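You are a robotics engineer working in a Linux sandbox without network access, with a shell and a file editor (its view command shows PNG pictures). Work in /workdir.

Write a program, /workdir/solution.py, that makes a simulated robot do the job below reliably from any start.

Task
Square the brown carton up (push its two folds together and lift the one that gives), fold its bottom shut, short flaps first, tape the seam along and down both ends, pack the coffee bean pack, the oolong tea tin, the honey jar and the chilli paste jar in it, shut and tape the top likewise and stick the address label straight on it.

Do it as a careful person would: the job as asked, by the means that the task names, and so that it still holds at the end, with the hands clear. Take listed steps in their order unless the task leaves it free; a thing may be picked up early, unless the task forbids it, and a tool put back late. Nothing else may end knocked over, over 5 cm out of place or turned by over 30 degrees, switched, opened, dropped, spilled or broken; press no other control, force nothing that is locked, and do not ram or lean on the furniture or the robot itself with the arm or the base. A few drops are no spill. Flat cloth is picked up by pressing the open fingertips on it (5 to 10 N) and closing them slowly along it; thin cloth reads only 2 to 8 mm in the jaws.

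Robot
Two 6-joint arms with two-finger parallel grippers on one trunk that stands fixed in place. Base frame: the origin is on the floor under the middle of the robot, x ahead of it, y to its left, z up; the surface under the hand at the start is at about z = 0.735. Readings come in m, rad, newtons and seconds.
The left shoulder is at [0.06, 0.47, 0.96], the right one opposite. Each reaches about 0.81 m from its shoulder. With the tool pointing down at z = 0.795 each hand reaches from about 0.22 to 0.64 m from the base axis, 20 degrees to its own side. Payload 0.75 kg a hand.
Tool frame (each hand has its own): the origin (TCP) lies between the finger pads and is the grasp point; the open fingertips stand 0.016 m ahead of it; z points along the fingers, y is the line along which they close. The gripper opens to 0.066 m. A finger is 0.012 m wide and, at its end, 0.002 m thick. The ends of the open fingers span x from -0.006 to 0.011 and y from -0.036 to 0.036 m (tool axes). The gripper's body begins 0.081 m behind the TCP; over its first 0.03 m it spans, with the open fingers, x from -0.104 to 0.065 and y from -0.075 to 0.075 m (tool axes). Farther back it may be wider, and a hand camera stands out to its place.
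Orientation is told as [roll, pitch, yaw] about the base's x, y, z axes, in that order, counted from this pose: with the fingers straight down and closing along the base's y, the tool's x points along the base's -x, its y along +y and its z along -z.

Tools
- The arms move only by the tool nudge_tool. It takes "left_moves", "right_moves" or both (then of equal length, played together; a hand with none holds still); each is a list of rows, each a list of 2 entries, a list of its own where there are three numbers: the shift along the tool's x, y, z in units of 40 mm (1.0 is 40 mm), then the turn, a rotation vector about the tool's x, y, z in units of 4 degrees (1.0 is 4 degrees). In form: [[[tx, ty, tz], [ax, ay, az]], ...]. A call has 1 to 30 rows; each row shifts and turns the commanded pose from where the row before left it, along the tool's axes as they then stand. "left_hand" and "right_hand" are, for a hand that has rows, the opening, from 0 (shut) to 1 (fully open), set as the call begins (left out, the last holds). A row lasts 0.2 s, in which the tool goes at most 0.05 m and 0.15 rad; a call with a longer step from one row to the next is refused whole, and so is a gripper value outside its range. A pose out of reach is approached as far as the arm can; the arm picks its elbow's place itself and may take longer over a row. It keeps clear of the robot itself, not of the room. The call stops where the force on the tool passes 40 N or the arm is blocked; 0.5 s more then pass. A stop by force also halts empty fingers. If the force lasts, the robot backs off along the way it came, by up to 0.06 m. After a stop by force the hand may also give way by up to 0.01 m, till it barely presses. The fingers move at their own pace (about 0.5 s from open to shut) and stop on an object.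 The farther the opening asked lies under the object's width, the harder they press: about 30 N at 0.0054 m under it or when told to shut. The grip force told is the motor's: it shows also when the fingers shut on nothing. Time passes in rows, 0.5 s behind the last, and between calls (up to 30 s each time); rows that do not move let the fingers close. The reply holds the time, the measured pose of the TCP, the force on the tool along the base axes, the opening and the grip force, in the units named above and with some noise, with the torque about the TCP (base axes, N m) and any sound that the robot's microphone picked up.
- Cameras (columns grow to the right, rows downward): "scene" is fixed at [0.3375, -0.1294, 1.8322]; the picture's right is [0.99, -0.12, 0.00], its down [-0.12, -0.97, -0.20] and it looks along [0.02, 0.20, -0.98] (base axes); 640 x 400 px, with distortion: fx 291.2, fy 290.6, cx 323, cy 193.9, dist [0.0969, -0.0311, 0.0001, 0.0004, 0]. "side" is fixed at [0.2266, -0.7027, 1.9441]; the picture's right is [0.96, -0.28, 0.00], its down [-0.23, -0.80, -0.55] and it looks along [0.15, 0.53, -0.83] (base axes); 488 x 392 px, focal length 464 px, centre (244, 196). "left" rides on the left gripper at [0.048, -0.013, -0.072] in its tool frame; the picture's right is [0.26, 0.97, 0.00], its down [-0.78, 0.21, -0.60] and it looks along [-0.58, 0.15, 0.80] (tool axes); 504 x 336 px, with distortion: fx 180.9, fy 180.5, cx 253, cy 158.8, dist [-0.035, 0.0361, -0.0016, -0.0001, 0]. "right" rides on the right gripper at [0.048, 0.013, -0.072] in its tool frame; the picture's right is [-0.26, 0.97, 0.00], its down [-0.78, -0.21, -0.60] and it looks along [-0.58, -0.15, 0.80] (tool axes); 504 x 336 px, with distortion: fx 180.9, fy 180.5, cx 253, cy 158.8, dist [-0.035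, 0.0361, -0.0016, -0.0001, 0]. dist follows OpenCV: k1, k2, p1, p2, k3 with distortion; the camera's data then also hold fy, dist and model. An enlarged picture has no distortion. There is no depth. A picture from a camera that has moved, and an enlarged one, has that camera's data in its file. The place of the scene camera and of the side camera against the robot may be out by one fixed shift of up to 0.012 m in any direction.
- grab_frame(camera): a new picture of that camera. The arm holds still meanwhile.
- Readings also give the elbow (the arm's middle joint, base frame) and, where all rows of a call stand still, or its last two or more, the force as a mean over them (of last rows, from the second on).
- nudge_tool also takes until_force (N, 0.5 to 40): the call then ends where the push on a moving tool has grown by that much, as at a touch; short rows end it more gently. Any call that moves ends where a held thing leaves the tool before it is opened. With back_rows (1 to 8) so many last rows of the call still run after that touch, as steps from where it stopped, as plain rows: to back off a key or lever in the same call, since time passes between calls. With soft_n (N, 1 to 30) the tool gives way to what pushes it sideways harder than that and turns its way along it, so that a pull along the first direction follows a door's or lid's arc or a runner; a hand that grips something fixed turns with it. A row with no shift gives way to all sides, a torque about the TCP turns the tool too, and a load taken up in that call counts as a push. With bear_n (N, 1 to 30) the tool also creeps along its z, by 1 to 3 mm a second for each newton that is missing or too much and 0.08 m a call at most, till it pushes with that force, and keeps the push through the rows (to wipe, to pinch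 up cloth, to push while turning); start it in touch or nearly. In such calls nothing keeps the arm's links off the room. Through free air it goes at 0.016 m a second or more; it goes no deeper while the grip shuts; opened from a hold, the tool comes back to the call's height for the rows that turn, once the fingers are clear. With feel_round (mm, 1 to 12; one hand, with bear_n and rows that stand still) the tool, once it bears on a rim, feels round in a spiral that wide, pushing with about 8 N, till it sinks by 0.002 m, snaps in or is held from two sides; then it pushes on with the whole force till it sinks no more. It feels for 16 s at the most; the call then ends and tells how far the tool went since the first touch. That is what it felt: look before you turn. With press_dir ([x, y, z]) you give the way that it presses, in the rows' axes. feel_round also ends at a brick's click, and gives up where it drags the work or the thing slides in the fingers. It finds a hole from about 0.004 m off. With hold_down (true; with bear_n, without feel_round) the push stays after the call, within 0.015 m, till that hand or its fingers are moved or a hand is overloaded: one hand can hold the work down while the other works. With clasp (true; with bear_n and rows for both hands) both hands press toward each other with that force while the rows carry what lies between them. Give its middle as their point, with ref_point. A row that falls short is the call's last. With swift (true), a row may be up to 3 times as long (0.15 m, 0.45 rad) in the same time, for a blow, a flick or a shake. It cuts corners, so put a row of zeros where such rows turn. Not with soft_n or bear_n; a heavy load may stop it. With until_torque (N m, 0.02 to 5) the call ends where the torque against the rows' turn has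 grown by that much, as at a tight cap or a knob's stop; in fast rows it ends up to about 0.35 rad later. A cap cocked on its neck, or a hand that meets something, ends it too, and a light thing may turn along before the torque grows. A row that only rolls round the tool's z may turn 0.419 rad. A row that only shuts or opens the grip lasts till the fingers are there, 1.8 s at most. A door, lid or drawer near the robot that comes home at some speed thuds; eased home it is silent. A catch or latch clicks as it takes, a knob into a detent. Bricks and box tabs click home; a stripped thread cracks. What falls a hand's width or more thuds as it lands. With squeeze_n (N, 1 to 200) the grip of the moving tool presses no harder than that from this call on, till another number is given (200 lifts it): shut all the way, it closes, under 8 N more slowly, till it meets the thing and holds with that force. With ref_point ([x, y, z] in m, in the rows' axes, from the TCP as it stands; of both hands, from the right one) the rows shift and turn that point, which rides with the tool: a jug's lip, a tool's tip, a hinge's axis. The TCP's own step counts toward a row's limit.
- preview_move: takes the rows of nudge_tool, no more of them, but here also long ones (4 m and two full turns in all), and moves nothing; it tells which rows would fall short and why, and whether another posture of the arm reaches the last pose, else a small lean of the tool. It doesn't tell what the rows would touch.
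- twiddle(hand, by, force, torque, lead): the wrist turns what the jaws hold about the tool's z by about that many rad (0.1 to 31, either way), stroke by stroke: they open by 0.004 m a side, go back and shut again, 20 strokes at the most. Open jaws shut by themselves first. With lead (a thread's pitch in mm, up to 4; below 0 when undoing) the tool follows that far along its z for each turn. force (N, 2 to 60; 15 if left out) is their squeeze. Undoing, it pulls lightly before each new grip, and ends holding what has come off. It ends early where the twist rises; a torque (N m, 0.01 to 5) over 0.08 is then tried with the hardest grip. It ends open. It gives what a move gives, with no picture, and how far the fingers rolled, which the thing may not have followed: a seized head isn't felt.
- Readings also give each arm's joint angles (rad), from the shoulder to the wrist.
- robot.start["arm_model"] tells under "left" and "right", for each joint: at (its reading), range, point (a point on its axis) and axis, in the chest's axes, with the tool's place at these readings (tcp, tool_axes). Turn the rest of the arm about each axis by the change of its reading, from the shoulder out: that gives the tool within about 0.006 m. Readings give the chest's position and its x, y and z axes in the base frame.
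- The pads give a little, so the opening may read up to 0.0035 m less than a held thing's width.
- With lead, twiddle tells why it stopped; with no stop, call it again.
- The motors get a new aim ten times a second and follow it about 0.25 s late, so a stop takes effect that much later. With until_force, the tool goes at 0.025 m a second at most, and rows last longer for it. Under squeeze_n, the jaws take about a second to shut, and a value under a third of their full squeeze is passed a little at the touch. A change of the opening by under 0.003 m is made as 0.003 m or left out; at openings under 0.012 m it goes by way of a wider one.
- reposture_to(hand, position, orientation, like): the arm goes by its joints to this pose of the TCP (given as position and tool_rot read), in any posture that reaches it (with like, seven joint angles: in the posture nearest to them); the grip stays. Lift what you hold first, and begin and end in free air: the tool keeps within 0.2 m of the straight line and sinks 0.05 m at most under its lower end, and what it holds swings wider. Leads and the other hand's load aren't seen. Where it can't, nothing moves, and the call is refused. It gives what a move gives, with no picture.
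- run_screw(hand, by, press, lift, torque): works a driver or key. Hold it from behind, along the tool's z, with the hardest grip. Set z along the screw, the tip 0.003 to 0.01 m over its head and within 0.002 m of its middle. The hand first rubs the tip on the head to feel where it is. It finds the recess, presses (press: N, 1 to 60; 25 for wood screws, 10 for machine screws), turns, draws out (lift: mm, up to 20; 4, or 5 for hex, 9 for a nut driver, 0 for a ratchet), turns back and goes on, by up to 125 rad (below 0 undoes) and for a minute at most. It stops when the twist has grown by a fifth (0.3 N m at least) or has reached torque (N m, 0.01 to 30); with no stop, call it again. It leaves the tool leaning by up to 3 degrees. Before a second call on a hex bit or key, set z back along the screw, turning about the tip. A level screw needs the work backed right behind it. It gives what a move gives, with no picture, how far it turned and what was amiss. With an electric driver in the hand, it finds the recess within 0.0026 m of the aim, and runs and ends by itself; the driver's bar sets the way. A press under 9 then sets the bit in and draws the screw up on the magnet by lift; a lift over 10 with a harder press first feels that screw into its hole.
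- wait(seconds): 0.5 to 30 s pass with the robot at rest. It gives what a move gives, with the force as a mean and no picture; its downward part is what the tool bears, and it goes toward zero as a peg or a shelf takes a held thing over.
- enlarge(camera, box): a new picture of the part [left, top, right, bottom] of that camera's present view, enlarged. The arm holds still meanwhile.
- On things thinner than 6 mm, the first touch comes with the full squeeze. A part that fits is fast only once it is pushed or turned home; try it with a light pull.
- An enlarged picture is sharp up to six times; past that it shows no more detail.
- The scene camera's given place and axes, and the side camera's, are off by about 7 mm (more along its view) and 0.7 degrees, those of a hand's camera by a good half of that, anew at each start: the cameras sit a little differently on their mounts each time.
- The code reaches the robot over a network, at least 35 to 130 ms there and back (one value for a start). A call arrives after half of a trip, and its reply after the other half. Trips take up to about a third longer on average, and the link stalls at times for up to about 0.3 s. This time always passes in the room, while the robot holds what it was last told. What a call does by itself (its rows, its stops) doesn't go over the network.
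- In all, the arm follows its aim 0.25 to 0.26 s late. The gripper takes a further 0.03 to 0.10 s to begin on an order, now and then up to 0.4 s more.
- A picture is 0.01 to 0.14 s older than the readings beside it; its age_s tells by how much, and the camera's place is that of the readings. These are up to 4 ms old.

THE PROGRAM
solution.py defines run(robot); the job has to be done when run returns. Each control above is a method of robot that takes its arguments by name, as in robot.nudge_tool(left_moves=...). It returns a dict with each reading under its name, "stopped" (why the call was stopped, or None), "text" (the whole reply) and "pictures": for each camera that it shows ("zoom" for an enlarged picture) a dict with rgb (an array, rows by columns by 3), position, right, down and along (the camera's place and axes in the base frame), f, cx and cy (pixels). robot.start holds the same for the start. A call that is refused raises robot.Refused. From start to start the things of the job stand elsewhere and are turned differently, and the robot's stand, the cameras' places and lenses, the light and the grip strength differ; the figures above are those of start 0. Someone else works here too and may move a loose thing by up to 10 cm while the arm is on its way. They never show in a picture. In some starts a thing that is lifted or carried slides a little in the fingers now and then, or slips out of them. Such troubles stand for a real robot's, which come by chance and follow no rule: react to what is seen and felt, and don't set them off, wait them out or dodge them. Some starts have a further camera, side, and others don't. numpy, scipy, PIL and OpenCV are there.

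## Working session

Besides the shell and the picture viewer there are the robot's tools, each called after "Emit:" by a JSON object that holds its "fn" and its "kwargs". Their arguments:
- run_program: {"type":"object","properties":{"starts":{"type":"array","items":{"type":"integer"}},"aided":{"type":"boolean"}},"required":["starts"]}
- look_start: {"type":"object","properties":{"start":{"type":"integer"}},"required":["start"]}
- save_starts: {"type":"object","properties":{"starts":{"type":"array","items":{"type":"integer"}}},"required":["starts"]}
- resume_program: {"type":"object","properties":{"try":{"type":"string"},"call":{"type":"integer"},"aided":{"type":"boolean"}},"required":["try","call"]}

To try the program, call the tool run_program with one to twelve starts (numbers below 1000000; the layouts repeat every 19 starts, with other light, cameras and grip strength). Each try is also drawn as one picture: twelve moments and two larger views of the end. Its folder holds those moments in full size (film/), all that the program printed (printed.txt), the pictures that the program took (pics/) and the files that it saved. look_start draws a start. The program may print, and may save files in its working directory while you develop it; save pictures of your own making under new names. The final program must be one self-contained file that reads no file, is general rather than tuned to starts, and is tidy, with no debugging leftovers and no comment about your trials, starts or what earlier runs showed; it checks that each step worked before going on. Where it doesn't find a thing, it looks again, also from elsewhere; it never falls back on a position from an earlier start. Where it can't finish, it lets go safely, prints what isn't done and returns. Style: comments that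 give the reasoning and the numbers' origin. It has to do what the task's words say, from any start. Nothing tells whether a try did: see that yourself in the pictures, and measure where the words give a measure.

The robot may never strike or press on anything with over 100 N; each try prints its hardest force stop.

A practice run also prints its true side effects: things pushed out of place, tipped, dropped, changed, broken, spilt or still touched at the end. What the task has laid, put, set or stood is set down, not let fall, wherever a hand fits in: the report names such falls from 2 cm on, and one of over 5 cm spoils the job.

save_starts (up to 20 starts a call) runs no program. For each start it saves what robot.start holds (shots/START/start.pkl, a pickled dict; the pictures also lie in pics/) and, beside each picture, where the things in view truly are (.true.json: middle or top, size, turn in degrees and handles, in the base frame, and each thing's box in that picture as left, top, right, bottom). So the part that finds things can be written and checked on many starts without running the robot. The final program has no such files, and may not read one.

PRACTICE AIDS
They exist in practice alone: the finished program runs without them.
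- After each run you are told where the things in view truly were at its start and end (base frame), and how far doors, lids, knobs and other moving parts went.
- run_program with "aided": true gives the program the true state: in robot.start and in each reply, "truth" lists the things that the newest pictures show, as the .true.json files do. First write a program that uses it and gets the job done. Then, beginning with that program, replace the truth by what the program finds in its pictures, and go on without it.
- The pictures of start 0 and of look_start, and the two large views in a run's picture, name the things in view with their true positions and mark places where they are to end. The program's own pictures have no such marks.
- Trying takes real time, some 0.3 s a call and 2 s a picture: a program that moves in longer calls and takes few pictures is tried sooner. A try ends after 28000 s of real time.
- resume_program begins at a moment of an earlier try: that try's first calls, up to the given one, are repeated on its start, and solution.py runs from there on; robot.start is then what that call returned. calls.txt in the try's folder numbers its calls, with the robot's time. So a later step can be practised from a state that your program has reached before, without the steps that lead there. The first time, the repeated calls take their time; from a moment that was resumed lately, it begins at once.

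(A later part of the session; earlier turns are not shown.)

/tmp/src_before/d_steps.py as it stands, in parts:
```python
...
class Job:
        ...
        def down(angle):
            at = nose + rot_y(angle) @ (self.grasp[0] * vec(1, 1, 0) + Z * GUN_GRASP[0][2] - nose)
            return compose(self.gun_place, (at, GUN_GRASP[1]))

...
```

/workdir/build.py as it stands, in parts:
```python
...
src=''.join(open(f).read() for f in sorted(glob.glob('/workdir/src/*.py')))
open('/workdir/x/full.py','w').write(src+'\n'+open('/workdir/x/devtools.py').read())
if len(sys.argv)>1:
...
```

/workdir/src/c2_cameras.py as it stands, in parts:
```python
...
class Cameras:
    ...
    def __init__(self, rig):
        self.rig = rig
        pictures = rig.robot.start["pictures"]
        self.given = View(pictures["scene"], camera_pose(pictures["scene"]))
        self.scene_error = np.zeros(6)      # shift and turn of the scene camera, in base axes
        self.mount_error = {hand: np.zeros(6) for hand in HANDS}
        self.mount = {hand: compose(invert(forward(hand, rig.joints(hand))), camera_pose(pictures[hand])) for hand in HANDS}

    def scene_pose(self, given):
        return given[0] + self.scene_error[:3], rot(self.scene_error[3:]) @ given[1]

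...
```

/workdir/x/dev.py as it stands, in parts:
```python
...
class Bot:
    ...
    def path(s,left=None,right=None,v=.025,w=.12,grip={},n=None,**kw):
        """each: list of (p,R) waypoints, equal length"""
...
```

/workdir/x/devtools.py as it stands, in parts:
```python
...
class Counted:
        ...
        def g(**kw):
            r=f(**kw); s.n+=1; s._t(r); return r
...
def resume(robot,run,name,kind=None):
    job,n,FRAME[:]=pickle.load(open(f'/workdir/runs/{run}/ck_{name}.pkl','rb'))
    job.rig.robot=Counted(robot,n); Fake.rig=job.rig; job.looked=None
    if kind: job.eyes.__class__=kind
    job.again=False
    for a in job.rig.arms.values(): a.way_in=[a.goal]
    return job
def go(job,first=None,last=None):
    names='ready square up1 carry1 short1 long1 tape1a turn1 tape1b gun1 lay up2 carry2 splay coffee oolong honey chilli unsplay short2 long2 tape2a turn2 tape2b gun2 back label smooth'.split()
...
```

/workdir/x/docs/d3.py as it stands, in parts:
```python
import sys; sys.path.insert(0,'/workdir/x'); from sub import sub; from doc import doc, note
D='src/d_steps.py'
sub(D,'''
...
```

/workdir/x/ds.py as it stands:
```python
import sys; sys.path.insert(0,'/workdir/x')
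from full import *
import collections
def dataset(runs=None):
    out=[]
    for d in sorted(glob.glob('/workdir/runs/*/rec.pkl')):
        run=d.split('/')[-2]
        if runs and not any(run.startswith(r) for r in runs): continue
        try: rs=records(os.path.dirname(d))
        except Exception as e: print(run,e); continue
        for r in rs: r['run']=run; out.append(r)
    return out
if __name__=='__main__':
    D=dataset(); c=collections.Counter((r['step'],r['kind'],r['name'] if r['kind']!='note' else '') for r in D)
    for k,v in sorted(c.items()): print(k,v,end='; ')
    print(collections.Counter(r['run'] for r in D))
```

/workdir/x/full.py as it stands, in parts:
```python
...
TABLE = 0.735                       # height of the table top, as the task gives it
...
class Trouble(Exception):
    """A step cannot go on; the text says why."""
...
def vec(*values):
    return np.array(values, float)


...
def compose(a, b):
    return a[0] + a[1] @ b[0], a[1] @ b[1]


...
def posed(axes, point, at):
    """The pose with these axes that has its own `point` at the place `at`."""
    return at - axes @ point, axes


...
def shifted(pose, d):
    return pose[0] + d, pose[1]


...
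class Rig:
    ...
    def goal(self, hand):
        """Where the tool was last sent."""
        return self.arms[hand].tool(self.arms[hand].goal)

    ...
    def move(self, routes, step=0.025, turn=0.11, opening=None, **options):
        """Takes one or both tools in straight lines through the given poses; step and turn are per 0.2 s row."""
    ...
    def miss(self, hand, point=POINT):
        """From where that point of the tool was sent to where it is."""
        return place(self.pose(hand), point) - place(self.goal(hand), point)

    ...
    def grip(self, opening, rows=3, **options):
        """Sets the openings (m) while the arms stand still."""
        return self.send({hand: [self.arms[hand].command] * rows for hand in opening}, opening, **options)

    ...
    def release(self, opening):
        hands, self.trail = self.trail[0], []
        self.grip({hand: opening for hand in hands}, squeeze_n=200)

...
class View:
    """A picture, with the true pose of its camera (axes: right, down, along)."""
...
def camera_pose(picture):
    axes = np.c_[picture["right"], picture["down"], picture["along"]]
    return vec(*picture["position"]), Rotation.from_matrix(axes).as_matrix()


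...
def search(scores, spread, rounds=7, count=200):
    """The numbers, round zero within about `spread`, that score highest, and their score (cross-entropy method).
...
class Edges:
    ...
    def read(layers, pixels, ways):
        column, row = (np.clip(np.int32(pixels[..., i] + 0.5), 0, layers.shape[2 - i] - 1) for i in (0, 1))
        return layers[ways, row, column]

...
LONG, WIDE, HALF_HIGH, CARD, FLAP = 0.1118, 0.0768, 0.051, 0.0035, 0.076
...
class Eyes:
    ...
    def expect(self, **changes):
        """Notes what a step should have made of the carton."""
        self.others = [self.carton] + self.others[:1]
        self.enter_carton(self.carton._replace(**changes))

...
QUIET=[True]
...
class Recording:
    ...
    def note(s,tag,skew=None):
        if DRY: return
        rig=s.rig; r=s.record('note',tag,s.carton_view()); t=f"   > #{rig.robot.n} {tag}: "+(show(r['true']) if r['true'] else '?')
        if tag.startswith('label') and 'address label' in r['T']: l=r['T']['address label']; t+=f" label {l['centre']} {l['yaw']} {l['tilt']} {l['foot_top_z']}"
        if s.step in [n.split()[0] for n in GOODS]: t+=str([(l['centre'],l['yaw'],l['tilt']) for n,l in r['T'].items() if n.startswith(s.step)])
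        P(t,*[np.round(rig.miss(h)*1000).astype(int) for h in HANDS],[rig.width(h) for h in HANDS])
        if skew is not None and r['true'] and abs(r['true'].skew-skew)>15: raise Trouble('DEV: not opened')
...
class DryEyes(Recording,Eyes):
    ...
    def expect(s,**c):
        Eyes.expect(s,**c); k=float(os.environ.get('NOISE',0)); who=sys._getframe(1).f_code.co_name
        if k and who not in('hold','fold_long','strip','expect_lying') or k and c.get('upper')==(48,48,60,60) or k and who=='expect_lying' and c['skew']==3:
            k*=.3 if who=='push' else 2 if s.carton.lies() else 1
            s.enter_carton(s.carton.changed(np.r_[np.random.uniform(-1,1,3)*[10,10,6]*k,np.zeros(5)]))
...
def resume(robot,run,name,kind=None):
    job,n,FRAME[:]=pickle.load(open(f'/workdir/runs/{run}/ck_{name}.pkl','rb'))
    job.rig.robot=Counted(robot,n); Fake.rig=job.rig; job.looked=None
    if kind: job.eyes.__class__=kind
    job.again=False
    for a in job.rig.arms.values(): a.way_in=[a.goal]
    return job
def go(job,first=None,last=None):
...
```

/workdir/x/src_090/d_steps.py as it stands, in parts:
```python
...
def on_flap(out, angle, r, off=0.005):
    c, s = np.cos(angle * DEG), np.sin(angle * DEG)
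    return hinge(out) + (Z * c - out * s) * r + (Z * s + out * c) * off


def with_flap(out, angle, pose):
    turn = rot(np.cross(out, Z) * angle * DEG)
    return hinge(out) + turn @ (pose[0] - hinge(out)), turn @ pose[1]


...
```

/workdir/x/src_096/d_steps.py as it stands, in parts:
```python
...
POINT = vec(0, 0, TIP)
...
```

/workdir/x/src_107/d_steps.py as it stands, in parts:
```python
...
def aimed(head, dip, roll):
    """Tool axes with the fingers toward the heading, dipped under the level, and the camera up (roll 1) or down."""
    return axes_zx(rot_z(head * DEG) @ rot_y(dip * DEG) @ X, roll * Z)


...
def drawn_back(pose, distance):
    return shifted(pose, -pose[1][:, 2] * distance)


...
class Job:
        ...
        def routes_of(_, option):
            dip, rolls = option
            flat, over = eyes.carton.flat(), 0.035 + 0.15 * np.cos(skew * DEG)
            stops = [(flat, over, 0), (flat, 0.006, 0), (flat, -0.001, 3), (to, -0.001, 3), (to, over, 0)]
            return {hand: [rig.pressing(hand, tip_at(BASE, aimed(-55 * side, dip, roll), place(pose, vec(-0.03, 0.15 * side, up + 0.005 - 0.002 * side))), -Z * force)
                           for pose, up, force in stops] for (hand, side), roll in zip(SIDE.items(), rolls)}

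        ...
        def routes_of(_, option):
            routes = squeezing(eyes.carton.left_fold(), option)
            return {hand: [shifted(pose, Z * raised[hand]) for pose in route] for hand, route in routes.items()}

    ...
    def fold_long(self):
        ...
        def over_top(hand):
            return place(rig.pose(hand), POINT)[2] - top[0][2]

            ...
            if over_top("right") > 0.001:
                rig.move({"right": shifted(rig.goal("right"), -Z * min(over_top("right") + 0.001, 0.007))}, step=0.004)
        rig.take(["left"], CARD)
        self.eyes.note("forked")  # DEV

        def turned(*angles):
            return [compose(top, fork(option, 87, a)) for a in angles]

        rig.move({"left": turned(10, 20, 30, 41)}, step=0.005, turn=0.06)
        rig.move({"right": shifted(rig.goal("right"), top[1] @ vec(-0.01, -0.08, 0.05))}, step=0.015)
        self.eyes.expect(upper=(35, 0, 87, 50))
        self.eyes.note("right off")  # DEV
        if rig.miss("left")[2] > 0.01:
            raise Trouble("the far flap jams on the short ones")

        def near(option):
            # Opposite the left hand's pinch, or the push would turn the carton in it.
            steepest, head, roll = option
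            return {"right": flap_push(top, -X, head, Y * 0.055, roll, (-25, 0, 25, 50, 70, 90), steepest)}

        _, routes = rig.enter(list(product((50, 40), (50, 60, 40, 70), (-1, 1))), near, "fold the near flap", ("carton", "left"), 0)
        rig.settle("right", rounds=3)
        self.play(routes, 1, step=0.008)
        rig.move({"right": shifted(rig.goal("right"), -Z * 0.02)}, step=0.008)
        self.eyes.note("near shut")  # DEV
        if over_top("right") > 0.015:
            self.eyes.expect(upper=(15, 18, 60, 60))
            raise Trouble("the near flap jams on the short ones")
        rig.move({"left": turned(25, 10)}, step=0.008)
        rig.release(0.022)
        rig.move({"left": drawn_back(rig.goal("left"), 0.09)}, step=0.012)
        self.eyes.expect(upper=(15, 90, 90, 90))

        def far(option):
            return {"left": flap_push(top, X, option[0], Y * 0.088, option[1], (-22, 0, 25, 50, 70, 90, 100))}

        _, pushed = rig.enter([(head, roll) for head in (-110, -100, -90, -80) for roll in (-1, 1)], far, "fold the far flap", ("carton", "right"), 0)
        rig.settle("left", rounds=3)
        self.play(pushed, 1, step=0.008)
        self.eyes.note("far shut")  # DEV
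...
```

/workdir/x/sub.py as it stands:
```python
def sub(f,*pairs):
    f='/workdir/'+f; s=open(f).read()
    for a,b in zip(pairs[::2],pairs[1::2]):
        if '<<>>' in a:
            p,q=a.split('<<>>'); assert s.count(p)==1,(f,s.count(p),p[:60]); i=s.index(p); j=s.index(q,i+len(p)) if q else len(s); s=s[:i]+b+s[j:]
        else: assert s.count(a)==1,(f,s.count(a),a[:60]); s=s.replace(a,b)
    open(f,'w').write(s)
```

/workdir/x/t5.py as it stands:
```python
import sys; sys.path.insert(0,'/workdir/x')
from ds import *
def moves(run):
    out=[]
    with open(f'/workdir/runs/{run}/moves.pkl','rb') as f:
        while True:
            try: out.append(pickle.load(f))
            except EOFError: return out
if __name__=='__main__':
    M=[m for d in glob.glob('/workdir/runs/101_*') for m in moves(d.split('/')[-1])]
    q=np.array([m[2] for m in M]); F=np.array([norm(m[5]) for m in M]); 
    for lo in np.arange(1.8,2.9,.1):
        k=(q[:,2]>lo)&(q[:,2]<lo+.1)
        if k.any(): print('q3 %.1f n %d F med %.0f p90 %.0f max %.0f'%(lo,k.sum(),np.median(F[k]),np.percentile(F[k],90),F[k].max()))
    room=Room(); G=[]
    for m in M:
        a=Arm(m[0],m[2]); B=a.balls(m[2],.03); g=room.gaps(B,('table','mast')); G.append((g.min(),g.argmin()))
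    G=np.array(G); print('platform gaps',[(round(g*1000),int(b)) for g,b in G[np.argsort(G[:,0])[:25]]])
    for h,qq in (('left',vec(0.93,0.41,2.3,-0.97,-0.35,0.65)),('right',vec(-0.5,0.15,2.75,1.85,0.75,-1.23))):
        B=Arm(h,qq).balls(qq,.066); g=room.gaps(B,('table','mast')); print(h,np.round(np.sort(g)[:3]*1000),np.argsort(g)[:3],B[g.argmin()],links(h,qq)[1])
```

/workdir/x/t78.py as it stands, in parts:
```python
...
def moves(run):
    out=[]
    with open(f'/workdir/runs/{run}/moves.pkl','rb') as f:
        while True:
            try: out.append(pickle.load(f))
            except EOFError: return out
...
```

```bash
cd /workdir && grep "^CK" runs/107_start78/log.txt | tail -2; python3 - <<'E'
import sys; sys.path.insert(0,'/workdir/x')
from sub import sub
sub('src/d_steps.py','''        self.eyes.expect(upper=(35, 0, 87, 50))
        self.eyes.note("right off")  # DEV
        if rig.miss''','''        self.eyes.note("right off")  # DEV
        if rig.miss("left")[2] > 0.006:
            # The flap has tipped the carton onto its near edge, which has slid away. It comes down level farther ahead.
            top = shifted(top, top[1][:, 0] * rig.miss("left")[2] * (top[0][2] - TABLE) / (2 * WIDE))
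            rig.move({"left": turned(41)}, step=0.005)
            self.eyes.note("levelled")  # DEV
        self.eyes.expect(top=top, upper=(35, 0, 87, 50))
        if rig.miss''')
E
cat > e2.py <<'E'
def run(robot):
    job=resume(robot,'107_start78','short1'); rig=job.rig; eyes=job.eyes; rig.reading=robot.start; rig.robot.n=277
    sys.path.insert(0,'/workdir/x'); from t5 import moves
    for m in moves('107_start78'):
        if m[8]<=277: a=rig.arms[m[0]]; a.command,a.goal,a.way=m[1],m[3],m[4]
    top=eyes.carton.top
    QUIET[0]=False
    def fork(short,long): return with_flap(X, long, posed(aimed(-90, 45, -1), POINT, on_flap(Y, short, 0.035, 0.006) + X * WIDE))
    eyes.note('start')
    top = shifted(top, top[1][:, 0] * rig.miss("left")[2] * (top[0][2] - TABLE) / (2 * WIDE))
    rig.move({"left": [compose(top,fork(87,41))]}, step=0.005)
    eyes.note('levelled')
    rig.move({"left": [compose(top,fork(87,a)) for a in (30,20,10,0)]}, step=0.005,turn=.06)
    eyes.note('back')
    rig.grip({'left':.06})
    eyes.note('open')
    rig.move({'left':[compose(top,fork(a,0)) for a in (60,30)]+[compose(top,shifted(fork(-10,0),Y*.03))]})
    eyes.note('out')
    rig.move({'left':shifted(rig.goal('left'),Z*.06+Y*.03)})
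    eyes.note('up')
E
./build.py e2.py
```

```text
CK carry1 249 t 462.4 MB 432 cpu 52
CK short1 260 t 481.5 MB 432 cpu 53
```

Emit:
{"fn": "resume_program", "kwargs": {"try": "107_start78", "call": 277, "aided": true}}

```text
start 78: the program ran to its end; ended at 527 s after 11 calls; force stops 0; side effects: pc carton back bottom is still touched; pc carton left bottom is still touched; picture: runs/108_start78/film.png
truly, at the start (base frame, m): brown carton middle [0.421, 0.072, 0.737], turned -95.0 degrees; coffee bean pack middle [0.436, 0.263, 0.779], turned 171.0 degrees; brown carton inside top [0.377, 0.076, 0.813], turned -95.0 degrees; oolong tea tin middle [0.347, 0.278, 0.776], turned 171.0 degrees; honey jar middle [0.451, 0.352, 0.771], turned 171.0 degrees; chilli paste jar middle [0.362, 0.367, 0.765], turned 171.0 degrees; address label middle [0.444, -0.406, 0.81], turned -90.0 degrees; brown carton back bottom flap middle [0.319, -0.069, 0.746], turned to 0.0 degrees (shut 90.0, open 0.0); brown carton back wall middle [0.408, -0.077, 0.746], turned to 178.0 degrees (shut 90.0, open 0.0); brown carton front bottom flap middle [0.333, 0.08, 0.737], turned to 0.0 degrees (shut 90.0, open 0.0); brown carton left bottom flap middle [0.34, 0.115, 0.743], turned to 0.0 degrees (shut 90.0, open 0.0); brown carton left wall middle [0.425, 0.107, 0.743], turned to 2.0 degrees (shut 90.0, open 0.0); brown carton back top flap middle [0.496, -0.086, 0.746], turned to 0.0 degrees (shut 90.0, open 0.0); brown carton front top flap middle [0.51, 0.064, 0.737], turned to 0.0 degrees (shut 90.0, open 0.0); brown carton left top flap middle [0.509, 0.099, 0.743], turned to 0.0 degrees (shut 90.0, open 0.0); red tape gun middle [0.455, -0.261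, 0.764], turned 1.0 degrees
truly, at the end (base frame, m): brown carton middle [0.334, 0.098, 0.911], turned -85.0 degrees; coffee bean pack middle [0.436, 0.265, 0.779], turned 171.0 degrees; brown carton inside top [0.407, 0.096, 0.962], turned -85.0 degrees; oolong tea tin middle [0.347, 0.28, 0.776], turned 171.0 degrees; honey jar middle [0.451, 0.354, 0.771], turned 171.0 degrees; chilli paste jar middle [0.362, 0.369, 0.765], turned 171.0 degrees; address label middle [0.444, -0.406, 0.81], turned -90.0 degrees; brown carton back bottom flap middle [0.48, 0.088, 1.011], turned to -0.1 degrees (shut 90.0, open 0.0); brown carton left bottom flap middle [0.398, 0.165, 0.985], turned to 73.8 degrees (shut 90.0, open 0.0); brown carton back wall middle [0.487, 0.102, 0.924], turned to 92.9 degrees (shut 90.0, open 0.0); brown carton left wall middle [0.401, 0.21, 0.934], turned to 87.1 degrees (shut 90.0, open 0.0); brown carton back top flap middle [0.495, 0.116, 0.836], turned to -1.4 degrees (shut 90.0, open 0.0); brown carton right wall middle [0.42, -0.011, 0.901], turned to 87.1 degrees (shut 90.0, open 0.0); brown carton left top flap middle [0.408, 0.223, 0.851], turned to -0.4 degrees (shut 90.0, open 0.0); brown carton right bottom flap middle [0.414, 0.013, 0.969], turned to 62.4 degrees (shut 90.0, open 0.0); brown carton front bottom flap middle [0.326, 0.084, 0.999], turned to -1.2 degrees (shut 90.0, open 0.0)
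truly, parts that move: brown carton back bottom flap turns from 90 (shut) to 0 (open) degrees: 0 at the start, -0.1 to 37.9 on the way, -0.1 at the end; brown carton back wall turns from 90 (shut) to 0 (open) degrees: 178 at the start, 45 to 178 on the way, 92.9 at the end; brown carton front bottom flap turns from 90 (shut) to 0 (open) degrees: 0 at the start, -1.3 to 0.2 on the way, -1.2 at the end; brown carton left bottom flap turns from 90 (shut) to 0 (open) degrees: 0 at the start, -0.8 to 91.3 on the way, 73.8 at the end; brown carton left wall turns from 90 (shut) to 0 (open) degrees: 2 at the start, 2 to 135 on the way, 87.1 at the end; brown carton back top flap turns from 90 (shut) to 0 (open) degrees: 0 at the start, -2.6 to 3.4 on the way, -1.4 at the end; brown carton front top flap turns from 90 (shut) to 0 (open) degrees: 0 at the start, -24.8 to 4 on the way, -21.1 at the end; brown carton left top flap turns from 90 (shut) to 0 (open) degrees: 0 at the start, -0.4 to 0.1 on the way, -0.4 at the end
```

```bash
cd /workdir && cut -c1-200 runs/108_start78/log.txt; cat x/pics.py | head -30
```

```text
   > #278 start: [ 0.41  -0.015  0.92 ] yaw 4.5 tilt 8 skew 3 up [32 -1 90 96] low [0 0 0 0] [ 2 -2 19] [1 0 1] [0.0037, 0.0]
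#279 t=518.7 l [0.489 0.077 0.923] e[ 0 -1  1] r[-1.   0.9  0.7] F[-3.9  3.4  3.4] w0.004 33.4 q[ 0.66  0.42  1.79 -1.35 -0.35  0.32]
   > #280 levelled: [ 0.428 -0.014  0.911] yaw 3.8 tilt 1 skew 2 up [38 -1 91 88] low [1 0 0 0] [ 0 -1  1] [ 1 -1  1] [0.004, 0.0]
#281 t=522.0 l [0.498 0.077 0.926] e[1 0 2] r[-0.4 -1.1 -0.3] F[-4.5  2.3  3.2] w0.0029 32.8 q[ 0.53  0.6   1.32 -2.28 -0.99  1.67]
   > #282 back: [ 0.424 -0.012  0.912] yaw 1.3 tilt 0 skew 2 up [ 3 -1 80 63] low [0 0 0 0] [ 1 -1  2] [ 0 -1  1] [0.0029, 0.0]
#283 t=523.6 l [0.498 0.077 0.926] e[3 1 3] r[-0.4 -0.4  0.4] F[-2.9  1.7  3.4] w0.0603 0.0 q[ 0.53  0.61  1.31 -2.28 -1.    1.69]
   > #284 open: [ 0.401 -0.012  0.912] yaw 3.5 tilt 1 skew 2 up [ 2 -1 80 62] low [-3  0  0  0] [4 1 3] [ 0 -1  1] [0.0603, 0.0]
#285 t=525.3 l [0.498 0.153 0.952] e[ 0  0 -4] r[ 0.6 -0.1 -0.1] F[ 5.2 -2.5 -1.5] w0.0604 0.0 q[ 0.39  0.47  1.47 -2.28 -1.09  1.58]
   > #286 out: [0.402 0.061 0.921] yaw 6.5 tilt 5 skew 3 up [ 0 -1 77 62] low [-1  0  0  0] [ 0  0 -5] [ 0 -1  1] [0.0604, 0.0]
#287 t=526.6 l [0.498 0.183 1.012] e[ 0 -1 -6] r[ 0.2  0.1 -0.2] F[ 0.4 -0.5 -3.4] w0.0604 0.0 q[ 0.33  0.38  1.42 -2.33 -1.23  1.65]
   > #288 up: [0.401 0.094 0.968] yaw 5.4 tilt 10 skew 3 up [ 0 -1 74 62] low [-1  0  0  0] [ 0 -1 -6] [ 0 -1  1] [0.0604, 0.0]
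import sys; sys.path.insert(0,'/workdir/x')
from ds import *
def sheet(items,cols=4,w=380,out='/workdir/v/m.png'):
    "items: (label, rgb)"
    tiles=[]
    for lab,im in items:
        im=np.ascontiguousarray(np.uint8(np.clip(im,0,255))); h=int(w*im.shape[0]/im.shape[1]); im=cv2.resize(im,(w,h),interpolation=cv2.INTER_AREA)
        cv2.putText(im,lab,(3,13),0,.42,(0,0,0),3); cv2.putText(im,lab,(3,13),0,.42,(255,255,0),1); tiles.append(im)
    H=max(t.shape[0] for t in tiles); rows=-(-len(tiles)//cols); S=np.zeros((H*rows,w*cols,3),np.uint8)
    for i,t in enumerate(tiles): S[i//cols*H:i//cols*H+t.shape[0],i%cols*w:i%cols*w+w]=t
    cv2.imwrite(out,S[...,::-1])
def crop(v,centre,r):
    c=v.pixels(vec(*centre)); s=int(norm(v.pixels(vec(*centre)+X*r)-c)); x,y=int(c[0]),int(c[1])
    return v.rgb[max(y-s,0):y+s,max(x-s,0):x+s]
if __name__=='__main__':
    # pics.py cols w RUN_start:filter ... ; filter = python expr on kind,name,step,n
    items=[]
    for a in sys.argv[3:]:
        run,f=a.split(':',1)
        for r in records('/workdir/runs/'+run):
            if eval(f,dict(r)):
                v=unpack(r); rad=float(os.environ.get('R',0))
                items.append((f"{run[9:]} #{r['n']} {r['step']} {r['name']}",crop(v,(r['true'] or r['guess']).top[0],rad) if rad else v.rgb))
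    sheet(items,int(sys.argv[1]),int(sys.argv[2]))
```

```bash
cd /workdir && python3 - <<'E'
import sys; sys.path.insert(0,'/workdir/x')
from sub import sub
sub('src/d_steps.py','''        rig.move({"left": turned(10, 20, 30, 41)}''','''        def free_left():
            # Its inner finger is wedged between two flaps, and comes out only while the right hand holds the carton down.
            rig.move({"left": turned(25, 10)}, step=0.008)
            rig.release(0.022)
            rig.move({"left": drawn_back(rig.goal("left"), 0.09)}, step=0.012)

        rig.move({"left": turned(10, 20, 30, 41)}''',
'''        if rig.miss("left")[2] > 0.01:
            raise''','''        if rig.miss("left")[2] > 0.01:
            rig.move({"right": routes_of(top, option)["right"][1:]}, step=0.008)
            free_left()
            raise''',
'''        if over_top("right") > 0.015:
            self.eyes.expect(upper=(15, 18, 60, 60))
            raise Trouble("the near flap jams on the short ones")
        rig.move({"left": turned(25, 10)}, step=0.008)
        rig.release(0.022)
        rig.move({"left": drawn_back(rig.goal("left"), 0.09)}, step=0.012)
''','''        jams = over_top("right") > 0.015
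        free_left()
        if jams:
            self.eyes.expect(upper=(15, 18, 60, 60))
            raise Trouble("the near flap jams on the short ones")
''')
sub('src/d_steps.py','''            free_left()
            raise Trouble("the far''','''            free_left()
            self.eyes.expect(upper=(15, 0, 50, 50))
            raise Trouble("the far''')
E
cat > e2.py <<'E'
def run(robot):
    job=resume(robot,'107_start78','short1'); rig=job.rig; eyes=job.eyes; rig.reading=robot.start
    miss=rig.miss; n=[0]
    def fake(hand,*a):
        import linecache
        f=sys._getframe(1)
        if f.f_code.co_name=='fold_long' and '> 0.01:' in linecache.getline(f.f_code.co_filename,f.f_lineno) and not n[0]:
            n[0]=1; return vec(0,0,.02)
        return miss(hand,*a)
    rig.miss=fake
    eyes.stage=lambda name:None
    go(job,'long1','long1')
E
./build.py e2.py
```

```text
(no output)
```

Emit:
{"fn": "resume_program", "kwargs": {"try": "107_start78", "call": 260, "aided": true}}

```text
start 78: the program ran to its end; ended at 482 s after 1 calls; force stops 0; side effects: none; picture: runs/109_start78/film.png
truly, at the start (base frame, m): brown carton middle [0.421, 0.072, 0.737], turned -95.0 degrees; coffee bean pack middle [0.436, 0.263, 0.779], turned 171.0 degrees; brown carton inside top [0.377, 0.076, 0.813], turned -95.0 degrees; oolong tea tin middle [0.347, 0.278, 0.776], turned 171.0 degrees; honey jar middle [0.451, 0.352, 0.771], turned 171.0 degrees; chilli paste jar middle [0.362, 0.367, 0.765], turned 171.0 degrees; address label middle [0.444, -0.406, 0.81], turned -90.0 degrees; brown carton back bottom flap middle [0.319, -0.069, 0.746], turned to 0.0 degrees (shut 90.0, open 0.0); brown carton back wall middle [0.408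, -0.077, 0.746], turned to 178.0 degrees (shut 90.0, open 0.0); brown carton front bottom flap middle [0.333, 0.08, 0.737], turned to 0.0 degrees (shut 90.0, open 0.0); brown carton left bottom flap middle [0.34, 0.115, 0.743], turned to 0.0 degrees (shut 90.0, open 0.0); brown carton left wall middle [0.425, 0.107, 0.743], turned to 2.0 degrees (shut 90.0, open 0.0); brown carton back top flap middle [0.496, -0.086, 0.746], turned to 0.0 degrees (shut 90.0, open 0.0); brown carton front top flap middle [0.51, 0.064, 0.737], turned to 0.0 degrees (shut 90.0, open 0.0); brown carton left top flap middle [0.509, 0.099, 0.743], turned to 0.0 degrees (shut 90.0, open 0.0); red tape gun middle [0.455, -0.261, 0.764], turned 1.0 degrees
truly, at the end (base frame, m): brown carton middle [0.328, -0.016, 0.861], turned -90.0 degrees; coffee bean pack middle [0.436, 0.265, 0.779], turned 171.0 degrees; brown carton inside top [0.405, -0.016, 0.906], turned -90.0 degrees; oolong tea tin middle [0.347, 0.28, 0.776], turned 171.0 degrees; honey jar middle [0.451, 0.354, 0.771], turned 171.0 degrees; chilli paste jar middle [0.362, 0.369, 0.765], turned 171.0 degrees; address label middle [0.444, -0.406, 0.81], turned -90.0 degrees; brown carton right bottom flap middle [0.404, -0.1, 0.935], turned to 44.8 degrees (shut 90.0, open 0.0); brown carton left bottom flap middle [0.405, 0.069, 0.935], turned to 45.3 degrees (shut 90.0, open 0.0); brown carton front bottom flap middle [0.328, -0.016, 0.95], turned to 0.2 degrees (shut 90.0, open 0.0); brown carton back bottom flap middle [0.482, -0.015, 0.95], turned to 0.2 degrees (shut 90.0, open 0.0); brown carton left wall middle [0.405, 0.097, 0.861], turned to 90.6 degrees (shut 90.0, open 0.0); brown carton back wall middle [0.482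, -0.015, 0.861], turned to 89.4 degrees (shut 90.0, open 0.0); brown carton right top flap middle [0.405, -0.127, 0.777], turned to 0.3 degrees (shut 90.0, open 0.0); brown carton left top flap middle [0.405, 0.097, 0.777], turned to -0.4 degrees (shut 90.0, open 0.0); brown carton front top flap middle [0.329, -0.016, 0.773], turned to 1.4 degrees (shut 90.0, open 0.0)
truly, parts that move: brown carton back bottom flap turns from 90 (shut) to 0 (open) degrees: 0 at the start, 0 to 1.6 on the way, 0.2 at the end; brown carton back wall turns from 90 (shut) to 0 (open) degrees: 178 at the start, 45 to 178 on the way, 89.4 at the end; brown carton front bottom flap turns from 90 (shut) to 0 (open) degrees: 0 at the start, 0 to 0.2 on the way, 0.2 at the end; brown carton left bottom flap turns from 90 (shut) to 0 (open) degrees: 0 at the start, -0.8 to 90.8 on the way, 45.3 at the end; brown carton left wall turns from 90 (shut) to 0 (open) degrees: 2 at the start, 2 to 135 on the way, 90.6 at the end; brown carton back top flap turns from 90 (shut) to 0 (open) degrees: 0 at the start, 0 to 3.4 on the way, 0.8 at the end; brown carton front top flap turns from 90 (shut) to 0 (open) degrees: 0 at the start, 0 to 4 on the way, 1.4 at the end; brown carton left top flap turns from 90 (shut) to 0 (open) degrees: 0 at the start, -0.4 to 0.1 on the way, -0.4 at the end
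```

```bash
cd /workdir && cut -c1-200 runs/109_start78/log.txt | tail -20
```

```text
    self.look("carton")
    ~~~~~~~~~^^^^^^^^^^
  File "/workdir/x/full.py", line 1832, in look
    self.step_aside(hand, name)
    ~~~~~~~~~~~~~~~^^^^^^^^^^^^
  File "/workdir/x/full.py", line 1848, in step_aside
    if not hides(arm.goal):
           ~~~~~^^^^^^^^^^
  File "/workdir/x/full.py", line 1845, in hides
    return self.eyes.hides(rig.arm_balls(hand, q), name) > 0.05
           ~~~~~~~~~~~~~~~^^^^^^^^^^^^^^^^^^^^^^^^^^^^^^
  File "/workdir/x/full.py", line 1535, in hides
    view = self.cameras.whole()
  File "/workdir/x/full.py", line 985, in whole
    return View(self.rig.robot.start["pictures"]["scene"], self.scene_pose(self.given.pose))
                ~~~~~~~~~~~~~~~~~~~~~~~~~~~~~~~~^^^^^^^^^
KeyError: 'scene'

TROUBLE long1 'scene'
   > #261 trouble: [ 0.4   -0.013  0.912] yaw 0.3 tilt 0 skew -1 up [ 0  0 45 45] low [0 1 0 0] [ 0  0 -2] [1 0 1] [0.0, 0.0]
```

```bash
cd /workdir && python3 - <<'E'
import sys; sys.path.insert(0,'/workdir/x')
from sub import sub
sub('src/c2_cameras.py','''        return View(self.rig.robot.start["pictures"]["scene"], self.scene_pose(self.given.pose))''','''        return View(self.first, self.scene_pose(self.given.pose))''',
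'''        self.given = View(pictures["scene"], camera_pose(pictures["scene"]))''','''        self.first = pictures["scene"]
        self.given = View(self.first, camera_pose(self.first))''')
sub('x/devtools.py','''    job.again=False
''','''    job.again=False
    c=job.eyes.cameras; g=c.given
    if not hasattr(c,'first'): c.first=dict(rgb=g.rgb,f=g.focal[0],fy=g.focal[1],cx=g.centre[0],cy=g.centre[1],dist=g.dist)
''')
E
./build.py e2.py
```

```text
(no output)
```

Emit:
{"fn": "resume_program", "kwargs": {"try": "107_start78", "call": 260}}

```text
start 78: the program ran to its end; ended at 662 s after 75 calls; force stops 0; side effects: none; picture: runs/110_start78/film.png
truly, at the start (base frame, m): brown carton middle [0.421, 0.072, 0.737], turned -95.0 degrees; coffee bean pack middle [0.436, 0.263, 0.779], turned 171.0 degrees; brown carton inside top [0.377, 0.076, 0.813], turned -95.0 degrees; oolong tea tin middle [0.347, 0.278, 0.776], turned 171.0 degrees; honey jar middle [0.451, 0.352, 0.771], turned 171.0 degrees; chilli paste jar middle [0.362, 0.367, 0.765], turned 171.0 degrees; address label middle [0.444, -0.406, 0.81], turned -90.0 degrees; brown carton back bottom flap middle [0.319, -0.069, 0.746], turned to 0.0 degrees (shut 90.0, open 0.0); brown carton back wall middle [0.408, -0.077, 0.746], turned to 178.0 degrees (shut 90.0, open 0.0); brown carton front bottom flap middle [0.333, 0.08, 0.737], turned to 0.0 degrees (shut 90.0, open 0.0); brown carton left bottom flap middle [0.34, 0.115, 0.743], turned to 0.0 degrees (shut 90.0, open 0.0); brown carton left wall middle [0.425, 0.107, 0.743], turned to 2.0 degrees (shut 90.0, open 0.0); brown carton back top flap middle [0.496, -0.086, 0.746], turned to 0.0 degrees (shut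 90.0, open 0.0); brown carton front top flap middle [0.51, 0.064, 0.737], turned to 0.0 degrees (shut 90.0, open 0.0); brown carton left top flap middle [0.509, 0.099, 0.743], turned to 0.0 degrees (shut 90.0, open 0.0); red tape gun middle [0.455, -0.261, 0.764], turned 1.0 degrees
truly, at the end (base frame, m): brown carton middle [0.32, 0.186, 0.863], turned -91.0 degrees; coffee bean pack middle [0.436, 0.265, 0.779], turned 171.0 degrees; brown carton inside top [0.394, 0.182, 0.912], turned -91.0 degrees; oolong tea tin middle [0.347, 0.279, 0.776], turned 170.0 degrees; honey jar middle [0.451, 0.355, 0.771], turned 171.0 degrees; chilli paste jar middle [0.362, 0.369, 0.765], turned 171.0 degrees; address label middle [0.444, -0.406, 0.81], turned -90.0 degrees; brown carton right bottom flap middle [0.393, 0.096, 0.93], turned to 57.8 degrees (shut 90.0, open 0.0); brown carton front bottom flap middle [0.314, 0.181, 0.951], turned to -1.0 degrees (shut 90.0, open 0.0); brown carton back bottom flap middle [0.469, 0.168, 0.96], turned to -1.8 degrees (shut 90.0, open 0.0); brown carton left bottom flap middle [0.392, 0.258, 0.943], turned to 50.1 degrees (shut 90.0, open 0.0); brown carton right wall middle [0.394, 0.067, 0.861], turned to 86.0 degrees (shut 90.0, open 0.0); brown carton back wall middle [0.473, 0.172, 0.871], turned to 94.0 degrees (shut 90.0, open 0.0); brown carton left wall middle [0.399, 0.291, 0.873], turned to 86.0 degrees (shut 90.0, open 0.0); brown carton right top flap middle [0.399, 0.073, 0.777], turned to 1.4 degrees (shut 90.0, open 0.0); brown carton front top flap middle [0.299, 0.191, 0.783], turned to -43.5 degrees (shut 90.0, open 0.0)
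truly, parts that move: brown carton back bottom flap turns from 90 (shut) to 0 (open) degrees: 0 at the start, -2.9 to 17 on the way, -1.8 at the end; brown carton back wall turns from 90 (shut) to 0 (open) degrees: 178 at the start, 89.4 to 178 on the way, 94 at the end; brown carton front bottom flap turns from 90 (shut) to 0 (open) degrees: 0 at the start, -1.4 to 1.3 on the way, -1 at the end; brown carton left bottom flap turns from 90 (shut) to 0 (open) degrees: 0 at the start, 0 to 94.1 on the way, 50.1 at the end; brown carton left wall turns from 90 (shut) to 0 (open) degrees: 2 at the start, 2 to 90.6 on the way, 86 at the end; brown carton back top flap turns from 90 (shut) to 0 (open) degrees: 0 at the start, 0 to 1.3 on the way, 1.1 at the end; brown carton front top flap turns from 90 (shut) to 0 (open) degrees: 0 at the start, -82.5 to 1.4 on the way, -43.5 at the end; brown carton left top flap turns from 90 (shut) to 0 (open) degrees: 0 at the start, -58.4 to 0 on the way, -31.5 at the end
While trying to long1: the far flap jams on the short ones
While trying to long1: the carton is not to be found
While trying to long1: the carton is not to be found
While trying to long1: the carton is not to be found
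While trying to long1: the carton is not to be found
```

```bash
cd /workdir && cut -c1-200 runs/110_start78/log.txt | head -14; python3 x/mv.py 110_start78 268 296 | cut -c1-150; R=0.22 python3 x/pics.py 3 500 "110_start78:n<300"
```

```text
STEP long1
   CARTON #261  [0.33] [ 0.399 -0.013  0.912] yaw 0.4 tilt 0 skew -1 up [ 0 -1 47 44] low [0 0 0 0] no truth
   CHOICE take the far flap 1.0 (45, (-1, -1))
   LOOK still carton 0.33 0.33 0 0.0
   > #275 forked: ? [ 1 -1  7] [1 1 4] [0.0025, 0.0]
   > #278 right off: ? [ 0 -6 27] [1 0 0] [0.0037, 0.0]
   > #280 levelled: ? [ 0 -4 10] [ 0 -1  1] [0.0046, 0.0]
   !! MISHAP long1 the far flap jams on the short ones
   > #285 mishap: ? [ 0 -1 -2] [-2  1  0] [0.0225, 0.0]
   CHOICE park 1.0 0.8
   CHOICE park 1.0 0.8
   CARTON #294 WIDE [0.15, 0.14, 0.15] [0.38  0.019 0.912] yaw -1.5 tilt 0 skew 1 up [-2 -1 53  2] low [0 0 0 0] no truth
   CHOICE look 1.0 (70, -1)
   CARTON #297 WIDE [0.15, 0.14, 0.17] [0.387 0.02  0.912] yaw -6.5 tilt 0 skew -2 up [-5  0 50 -4] low [0 0 0 0] no truth
268 r [ 0.378 -0.154  0.969] z [ 0.02  0.71 -0.7 ] e [-1  0 -1] F [3 2 0] w 0.025
270 l [0.46  0.15  0.953] z [-0.05 -0.71 -0.7 ] e [-2  2 -1] F [ 4 -2 -2] w 0.025
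271 l [0.46  0.15  0.953] z [-0.05 -0.71 -0.7 ] e [-1  0 -1] F [-3  2 -1] w 0.025
272 r [ 0.378 -0.154  0.969] z [ 0.02  0.71 -0.7 ] e [-1  0 -1] F [ 2  1 -2] w 0.0
273 l [0.456 0.073 0.919] z [-0.05 -0.71 -0.7 ] e [ 1 -1  8] F [-1  0  7] w 0.025
273 r [ 0.376 -0.089  0.919] z [ 0.02  0.71 -0.7 ] e [1 1 5] F [0 2 7] w 0.0
274 l [0.456 0.073 0.919] z [-0.05 -0.71 -0.7 ] e [ 1 -1  7] F [-2  2  9] w 0.0025
276 l [0.455 0.067 0.928] z [ 0.44 -0.74 -0.51] e [-1 -6 27] F [ 0 -3 10] w 0.0036
277 r [ 0.366 -0.169  0.969] z [ 0.02  0.71 -0.7 ] e [1 0 0] F [4 2 0] w 0.0
279 l [0.485 0.067 0.927] z [ 0.43 -0.74 -0.51] e [ 0 -3 10] F [-5  2  7] w 0.0046
281 r [ 0.407 -0.089  0.919] z [ 0.02  0.71 -0.7 ] e [ 0 -1  0] F [0 0 1] w 0.0
282 l [0.489 0.073 0.926] z [ 0.07 -0.71 -0.7 ] e [3 1 5] F [-3  2  1] w 0.0034
283 l [0.489 0.073 0.926] z [ 0.07 -0.71 -0.7 ] e [4 2 5] F [-4  3  2] w 0.0222
284 l [0.477 0.137 0.988] z [ 0.07 -0.71 -0.7 ] e [ 0 -1 -2] F [ 5 -4  0] w 0.0225
287 r [ 0.366 -0.169  0.969] z [ 0.02  0.71 -0.7 ] e [0 0 2] F [ 3  2 -1] w 0.0
288 l [0.358 0.231 1.146] z [ 0.07 -0.7  -0.71] e [-1  1  2] F [ 4 -1  3] w 0.0223
289 l [0.511 0.513 1.374] z [ 0.98 -0.03  0.22] e [-2 -2  2] F [0 0 0] w 0.0223
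290 l [0.461 0.648 1.393] z [0.85 0.46 0.25] e [ 0 -1  1] F [1 2 0] w 0.0223
291 l [0.117 0.634 1.199] z [ 0.02  0.05 -1.  ] e [ 0 -1  2] F [ 0  1 -1] w 0.0223
292 l [0.144 0.709 1.119] z [ 0.02  0.05 -1.  ] e [ 2 -2  3] F [0 0 2] w 0.0223
293 r [ 0.141 -0.702  1.121] z [ 0.02 -0.01 -1.  ] e [3 1 0] F [-1  2 -2] w 0.0
295 l [0.352 0.068 1.159] z [ 0.23 -0.32 -0.92] e [-1  1 -1] F [-3  4 -4] w 0.0223
```

View /workdir/v/m.png

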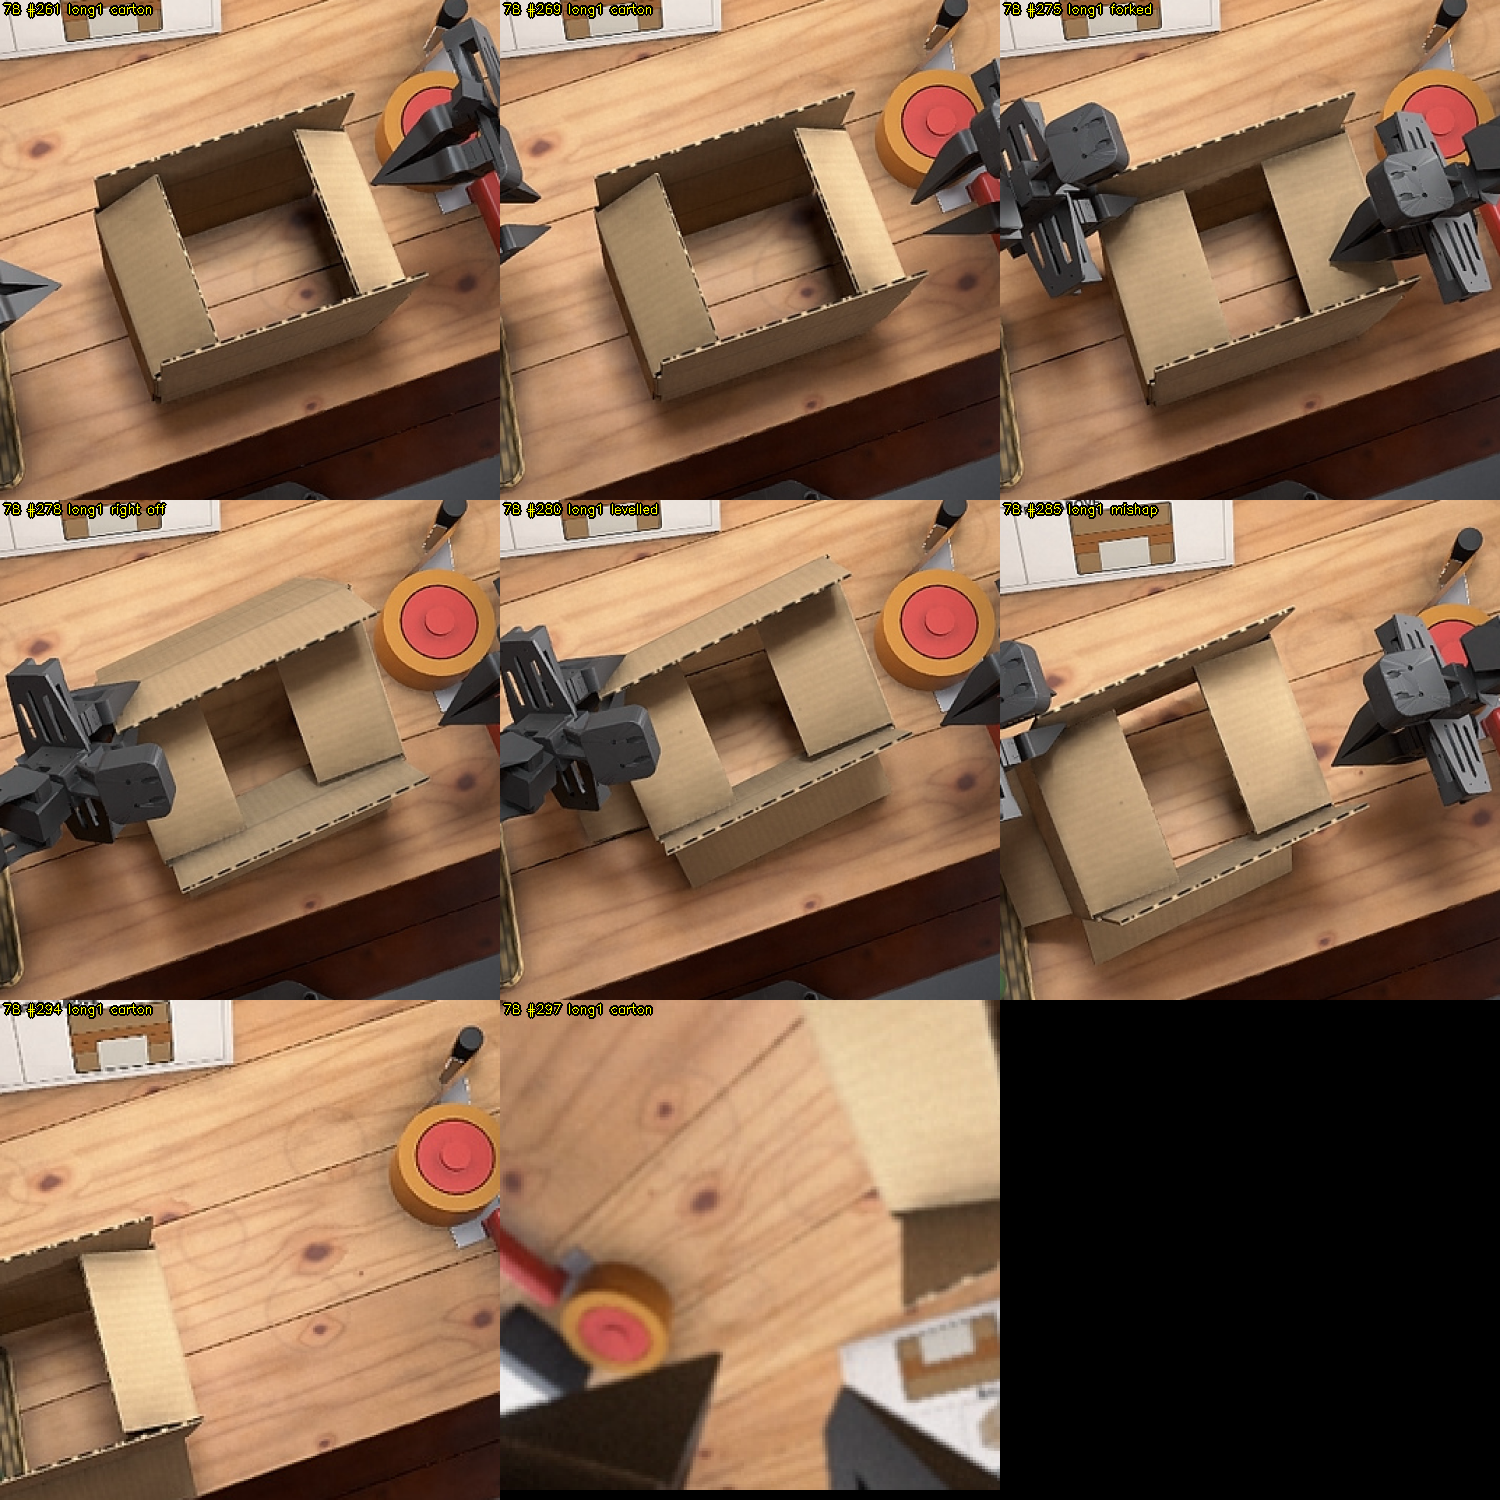

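```bash
cd /workdir && for r in runs/10[57]_start*; do grep -h "forked\|right off" $r/log.txt 2>/dev/null | sed 's/  */ /g; s/\[ /[/g' | python3 -c "
import sys,re
L=sys.stdin.read().splitlines()
for a,b in zip(L[::2],L[1::2]):
    f=lambda s:re.search(r'\[([-\d. ]+)\] yaw (\S+) tilt (\d+) skew (\S+) up (\[.*?\]) low \[.*?\] (\[.*?\]) (\[.*?\])',s)
    A,B=f(a),f(b)
    if A and B and float(A[1].split()[2])>.9: print('${r#runs/}'[4:],'y',A[1].split()[1],'sk',A[4],A[5],A[6],A[7],'-> tilt',B[3],'sk',B[4],B[5],B[6])
"; done; grep -h "far flap 1.0\|far flap 0" runs/107*/log.txt | grep take | sort | uniq -c
```

```text
start40 y -0.005 sk 3 [1 4 87 90] [7 4 12] [7 0 25] -> tilt 1 sk 3 [38 2 87 92] [1 1 4]
start41 y -0.009 sk 3 [1 1 82 83] [9 4 10] [4 3 25] -> tilt 1 sk 2 [36 1 84 88] [1 1 3]
start43 y 0.025 sk 2 [0 4 86 79] [4 1 7] [9 4 30] -> tilt 2 sk -0 [34 1 86 84] [-1 -3 6]
start45 y 0.028 sk 3 [1 1 81 81] [6 5 8] [5 4 30] -> tilt 2 sk 0 [27 0 83 84] [-2 0 8]
start46 y 0.046 sk 3 [0 0 82 80] [4 2 8] [8 3 31] -> tilt 4 sk 0 [26 1 83 84] [0 -2 13]
start47 y -0.011 sk 2 [0 4 84 79] [6 2 9] [6 3 31] -> tilt 3 sk 0 [33 1 85 85] [-2 -4 8]
start49 y 0.004 sk 3 [0 0 74 80] [6 3 8] [7 1 28] -> tilt 2 sk 0 [34 0 85 86] [-2 0 5]
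start51 y 0.106 sk 3 [0 3 86 82] [5 3 3] [4 3 25] -> tilt 1 sk 1 [38 1 89 87] [2 2 1]
start56 y 0.058 sk 2 [1 2 82 85] [7 4 7] [5 1 16] -> tilt 0 sk 2 [36 2 84 88] [4 3 1]
start77 y 0.02 sk 3 [0 0 77 97] [3 1 10] [1 2 5] -> tilt 0 sk 3 [38 -1 88 92] [0 -1 4]
start78 y -0.011 sk 3 [0 0 82 97] [2 -2 9] [0 1 5] -> tilt 8 sk 3 [32 -1 90 96] [2 -2 20]
start82 y 0.099 sk 3 [-1 0 79 90] [3 2 3] [-2 1 6] -> tilt 1 sk 2 [37 -1 88 88] [0 1 1]
start83 y 0.018 sk 1 [-1 -1 79 100] [1 0 6] [1 1 4] -> tilt 2 sk 3 [36 -1 86 88] [-2 -2 4]
start84 y 0.042 sk 3 [0 0 78 93] [1 1 5] [0 2 5] -> tilt 1 sk 3 [38 0 88 88] [-1 -1 1]
start85 y -0.015 sk 3 [-1 -1 83 96] [0 -1 5] [0 3 4] -> tilt 1 sk 3 [38 -1 88 88] [0 -1 3]
start86 y 0.037 sk 3 [0 0 82 95] [0 -2 5] [-2 1 4] -> tilt 1 sk 1 [33 -1 90 87] [-2 0 1]
start89 y 0.107 sk 2 [0 1 76 93] [4 2 5] [-1 1 5] -> tilt 1 sk 2 [34 0 86 88] [3 -2 2]
start90 y 0.023 sk 3 [0 0 80 102] [2 1 8] [0 4 6] -> tilt 2 sk 3 [37 -1 89 88] [0 -1 6]
start91 y 0.051 sk 0 [0 1 79 92] [3 0 7] [-1 -1 5] -> tilt 1 sk 2 [34 1 85 88] [0 -3 2]
start92 y 0.013 sk 3 [0 -1 79 100] [4 -1 9] [1 1 2] -> tilt 0 sk 2 [36 -2 90 88] [-1 -1 3]
      1    CHOICE take the far flap 1.0 (39, (1, 1))
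      4    CHOICE take the far flap 1.0 (45, (-1, -1))
     16    CHOICE take the far flap 1.0 (45, (1, 1))
```

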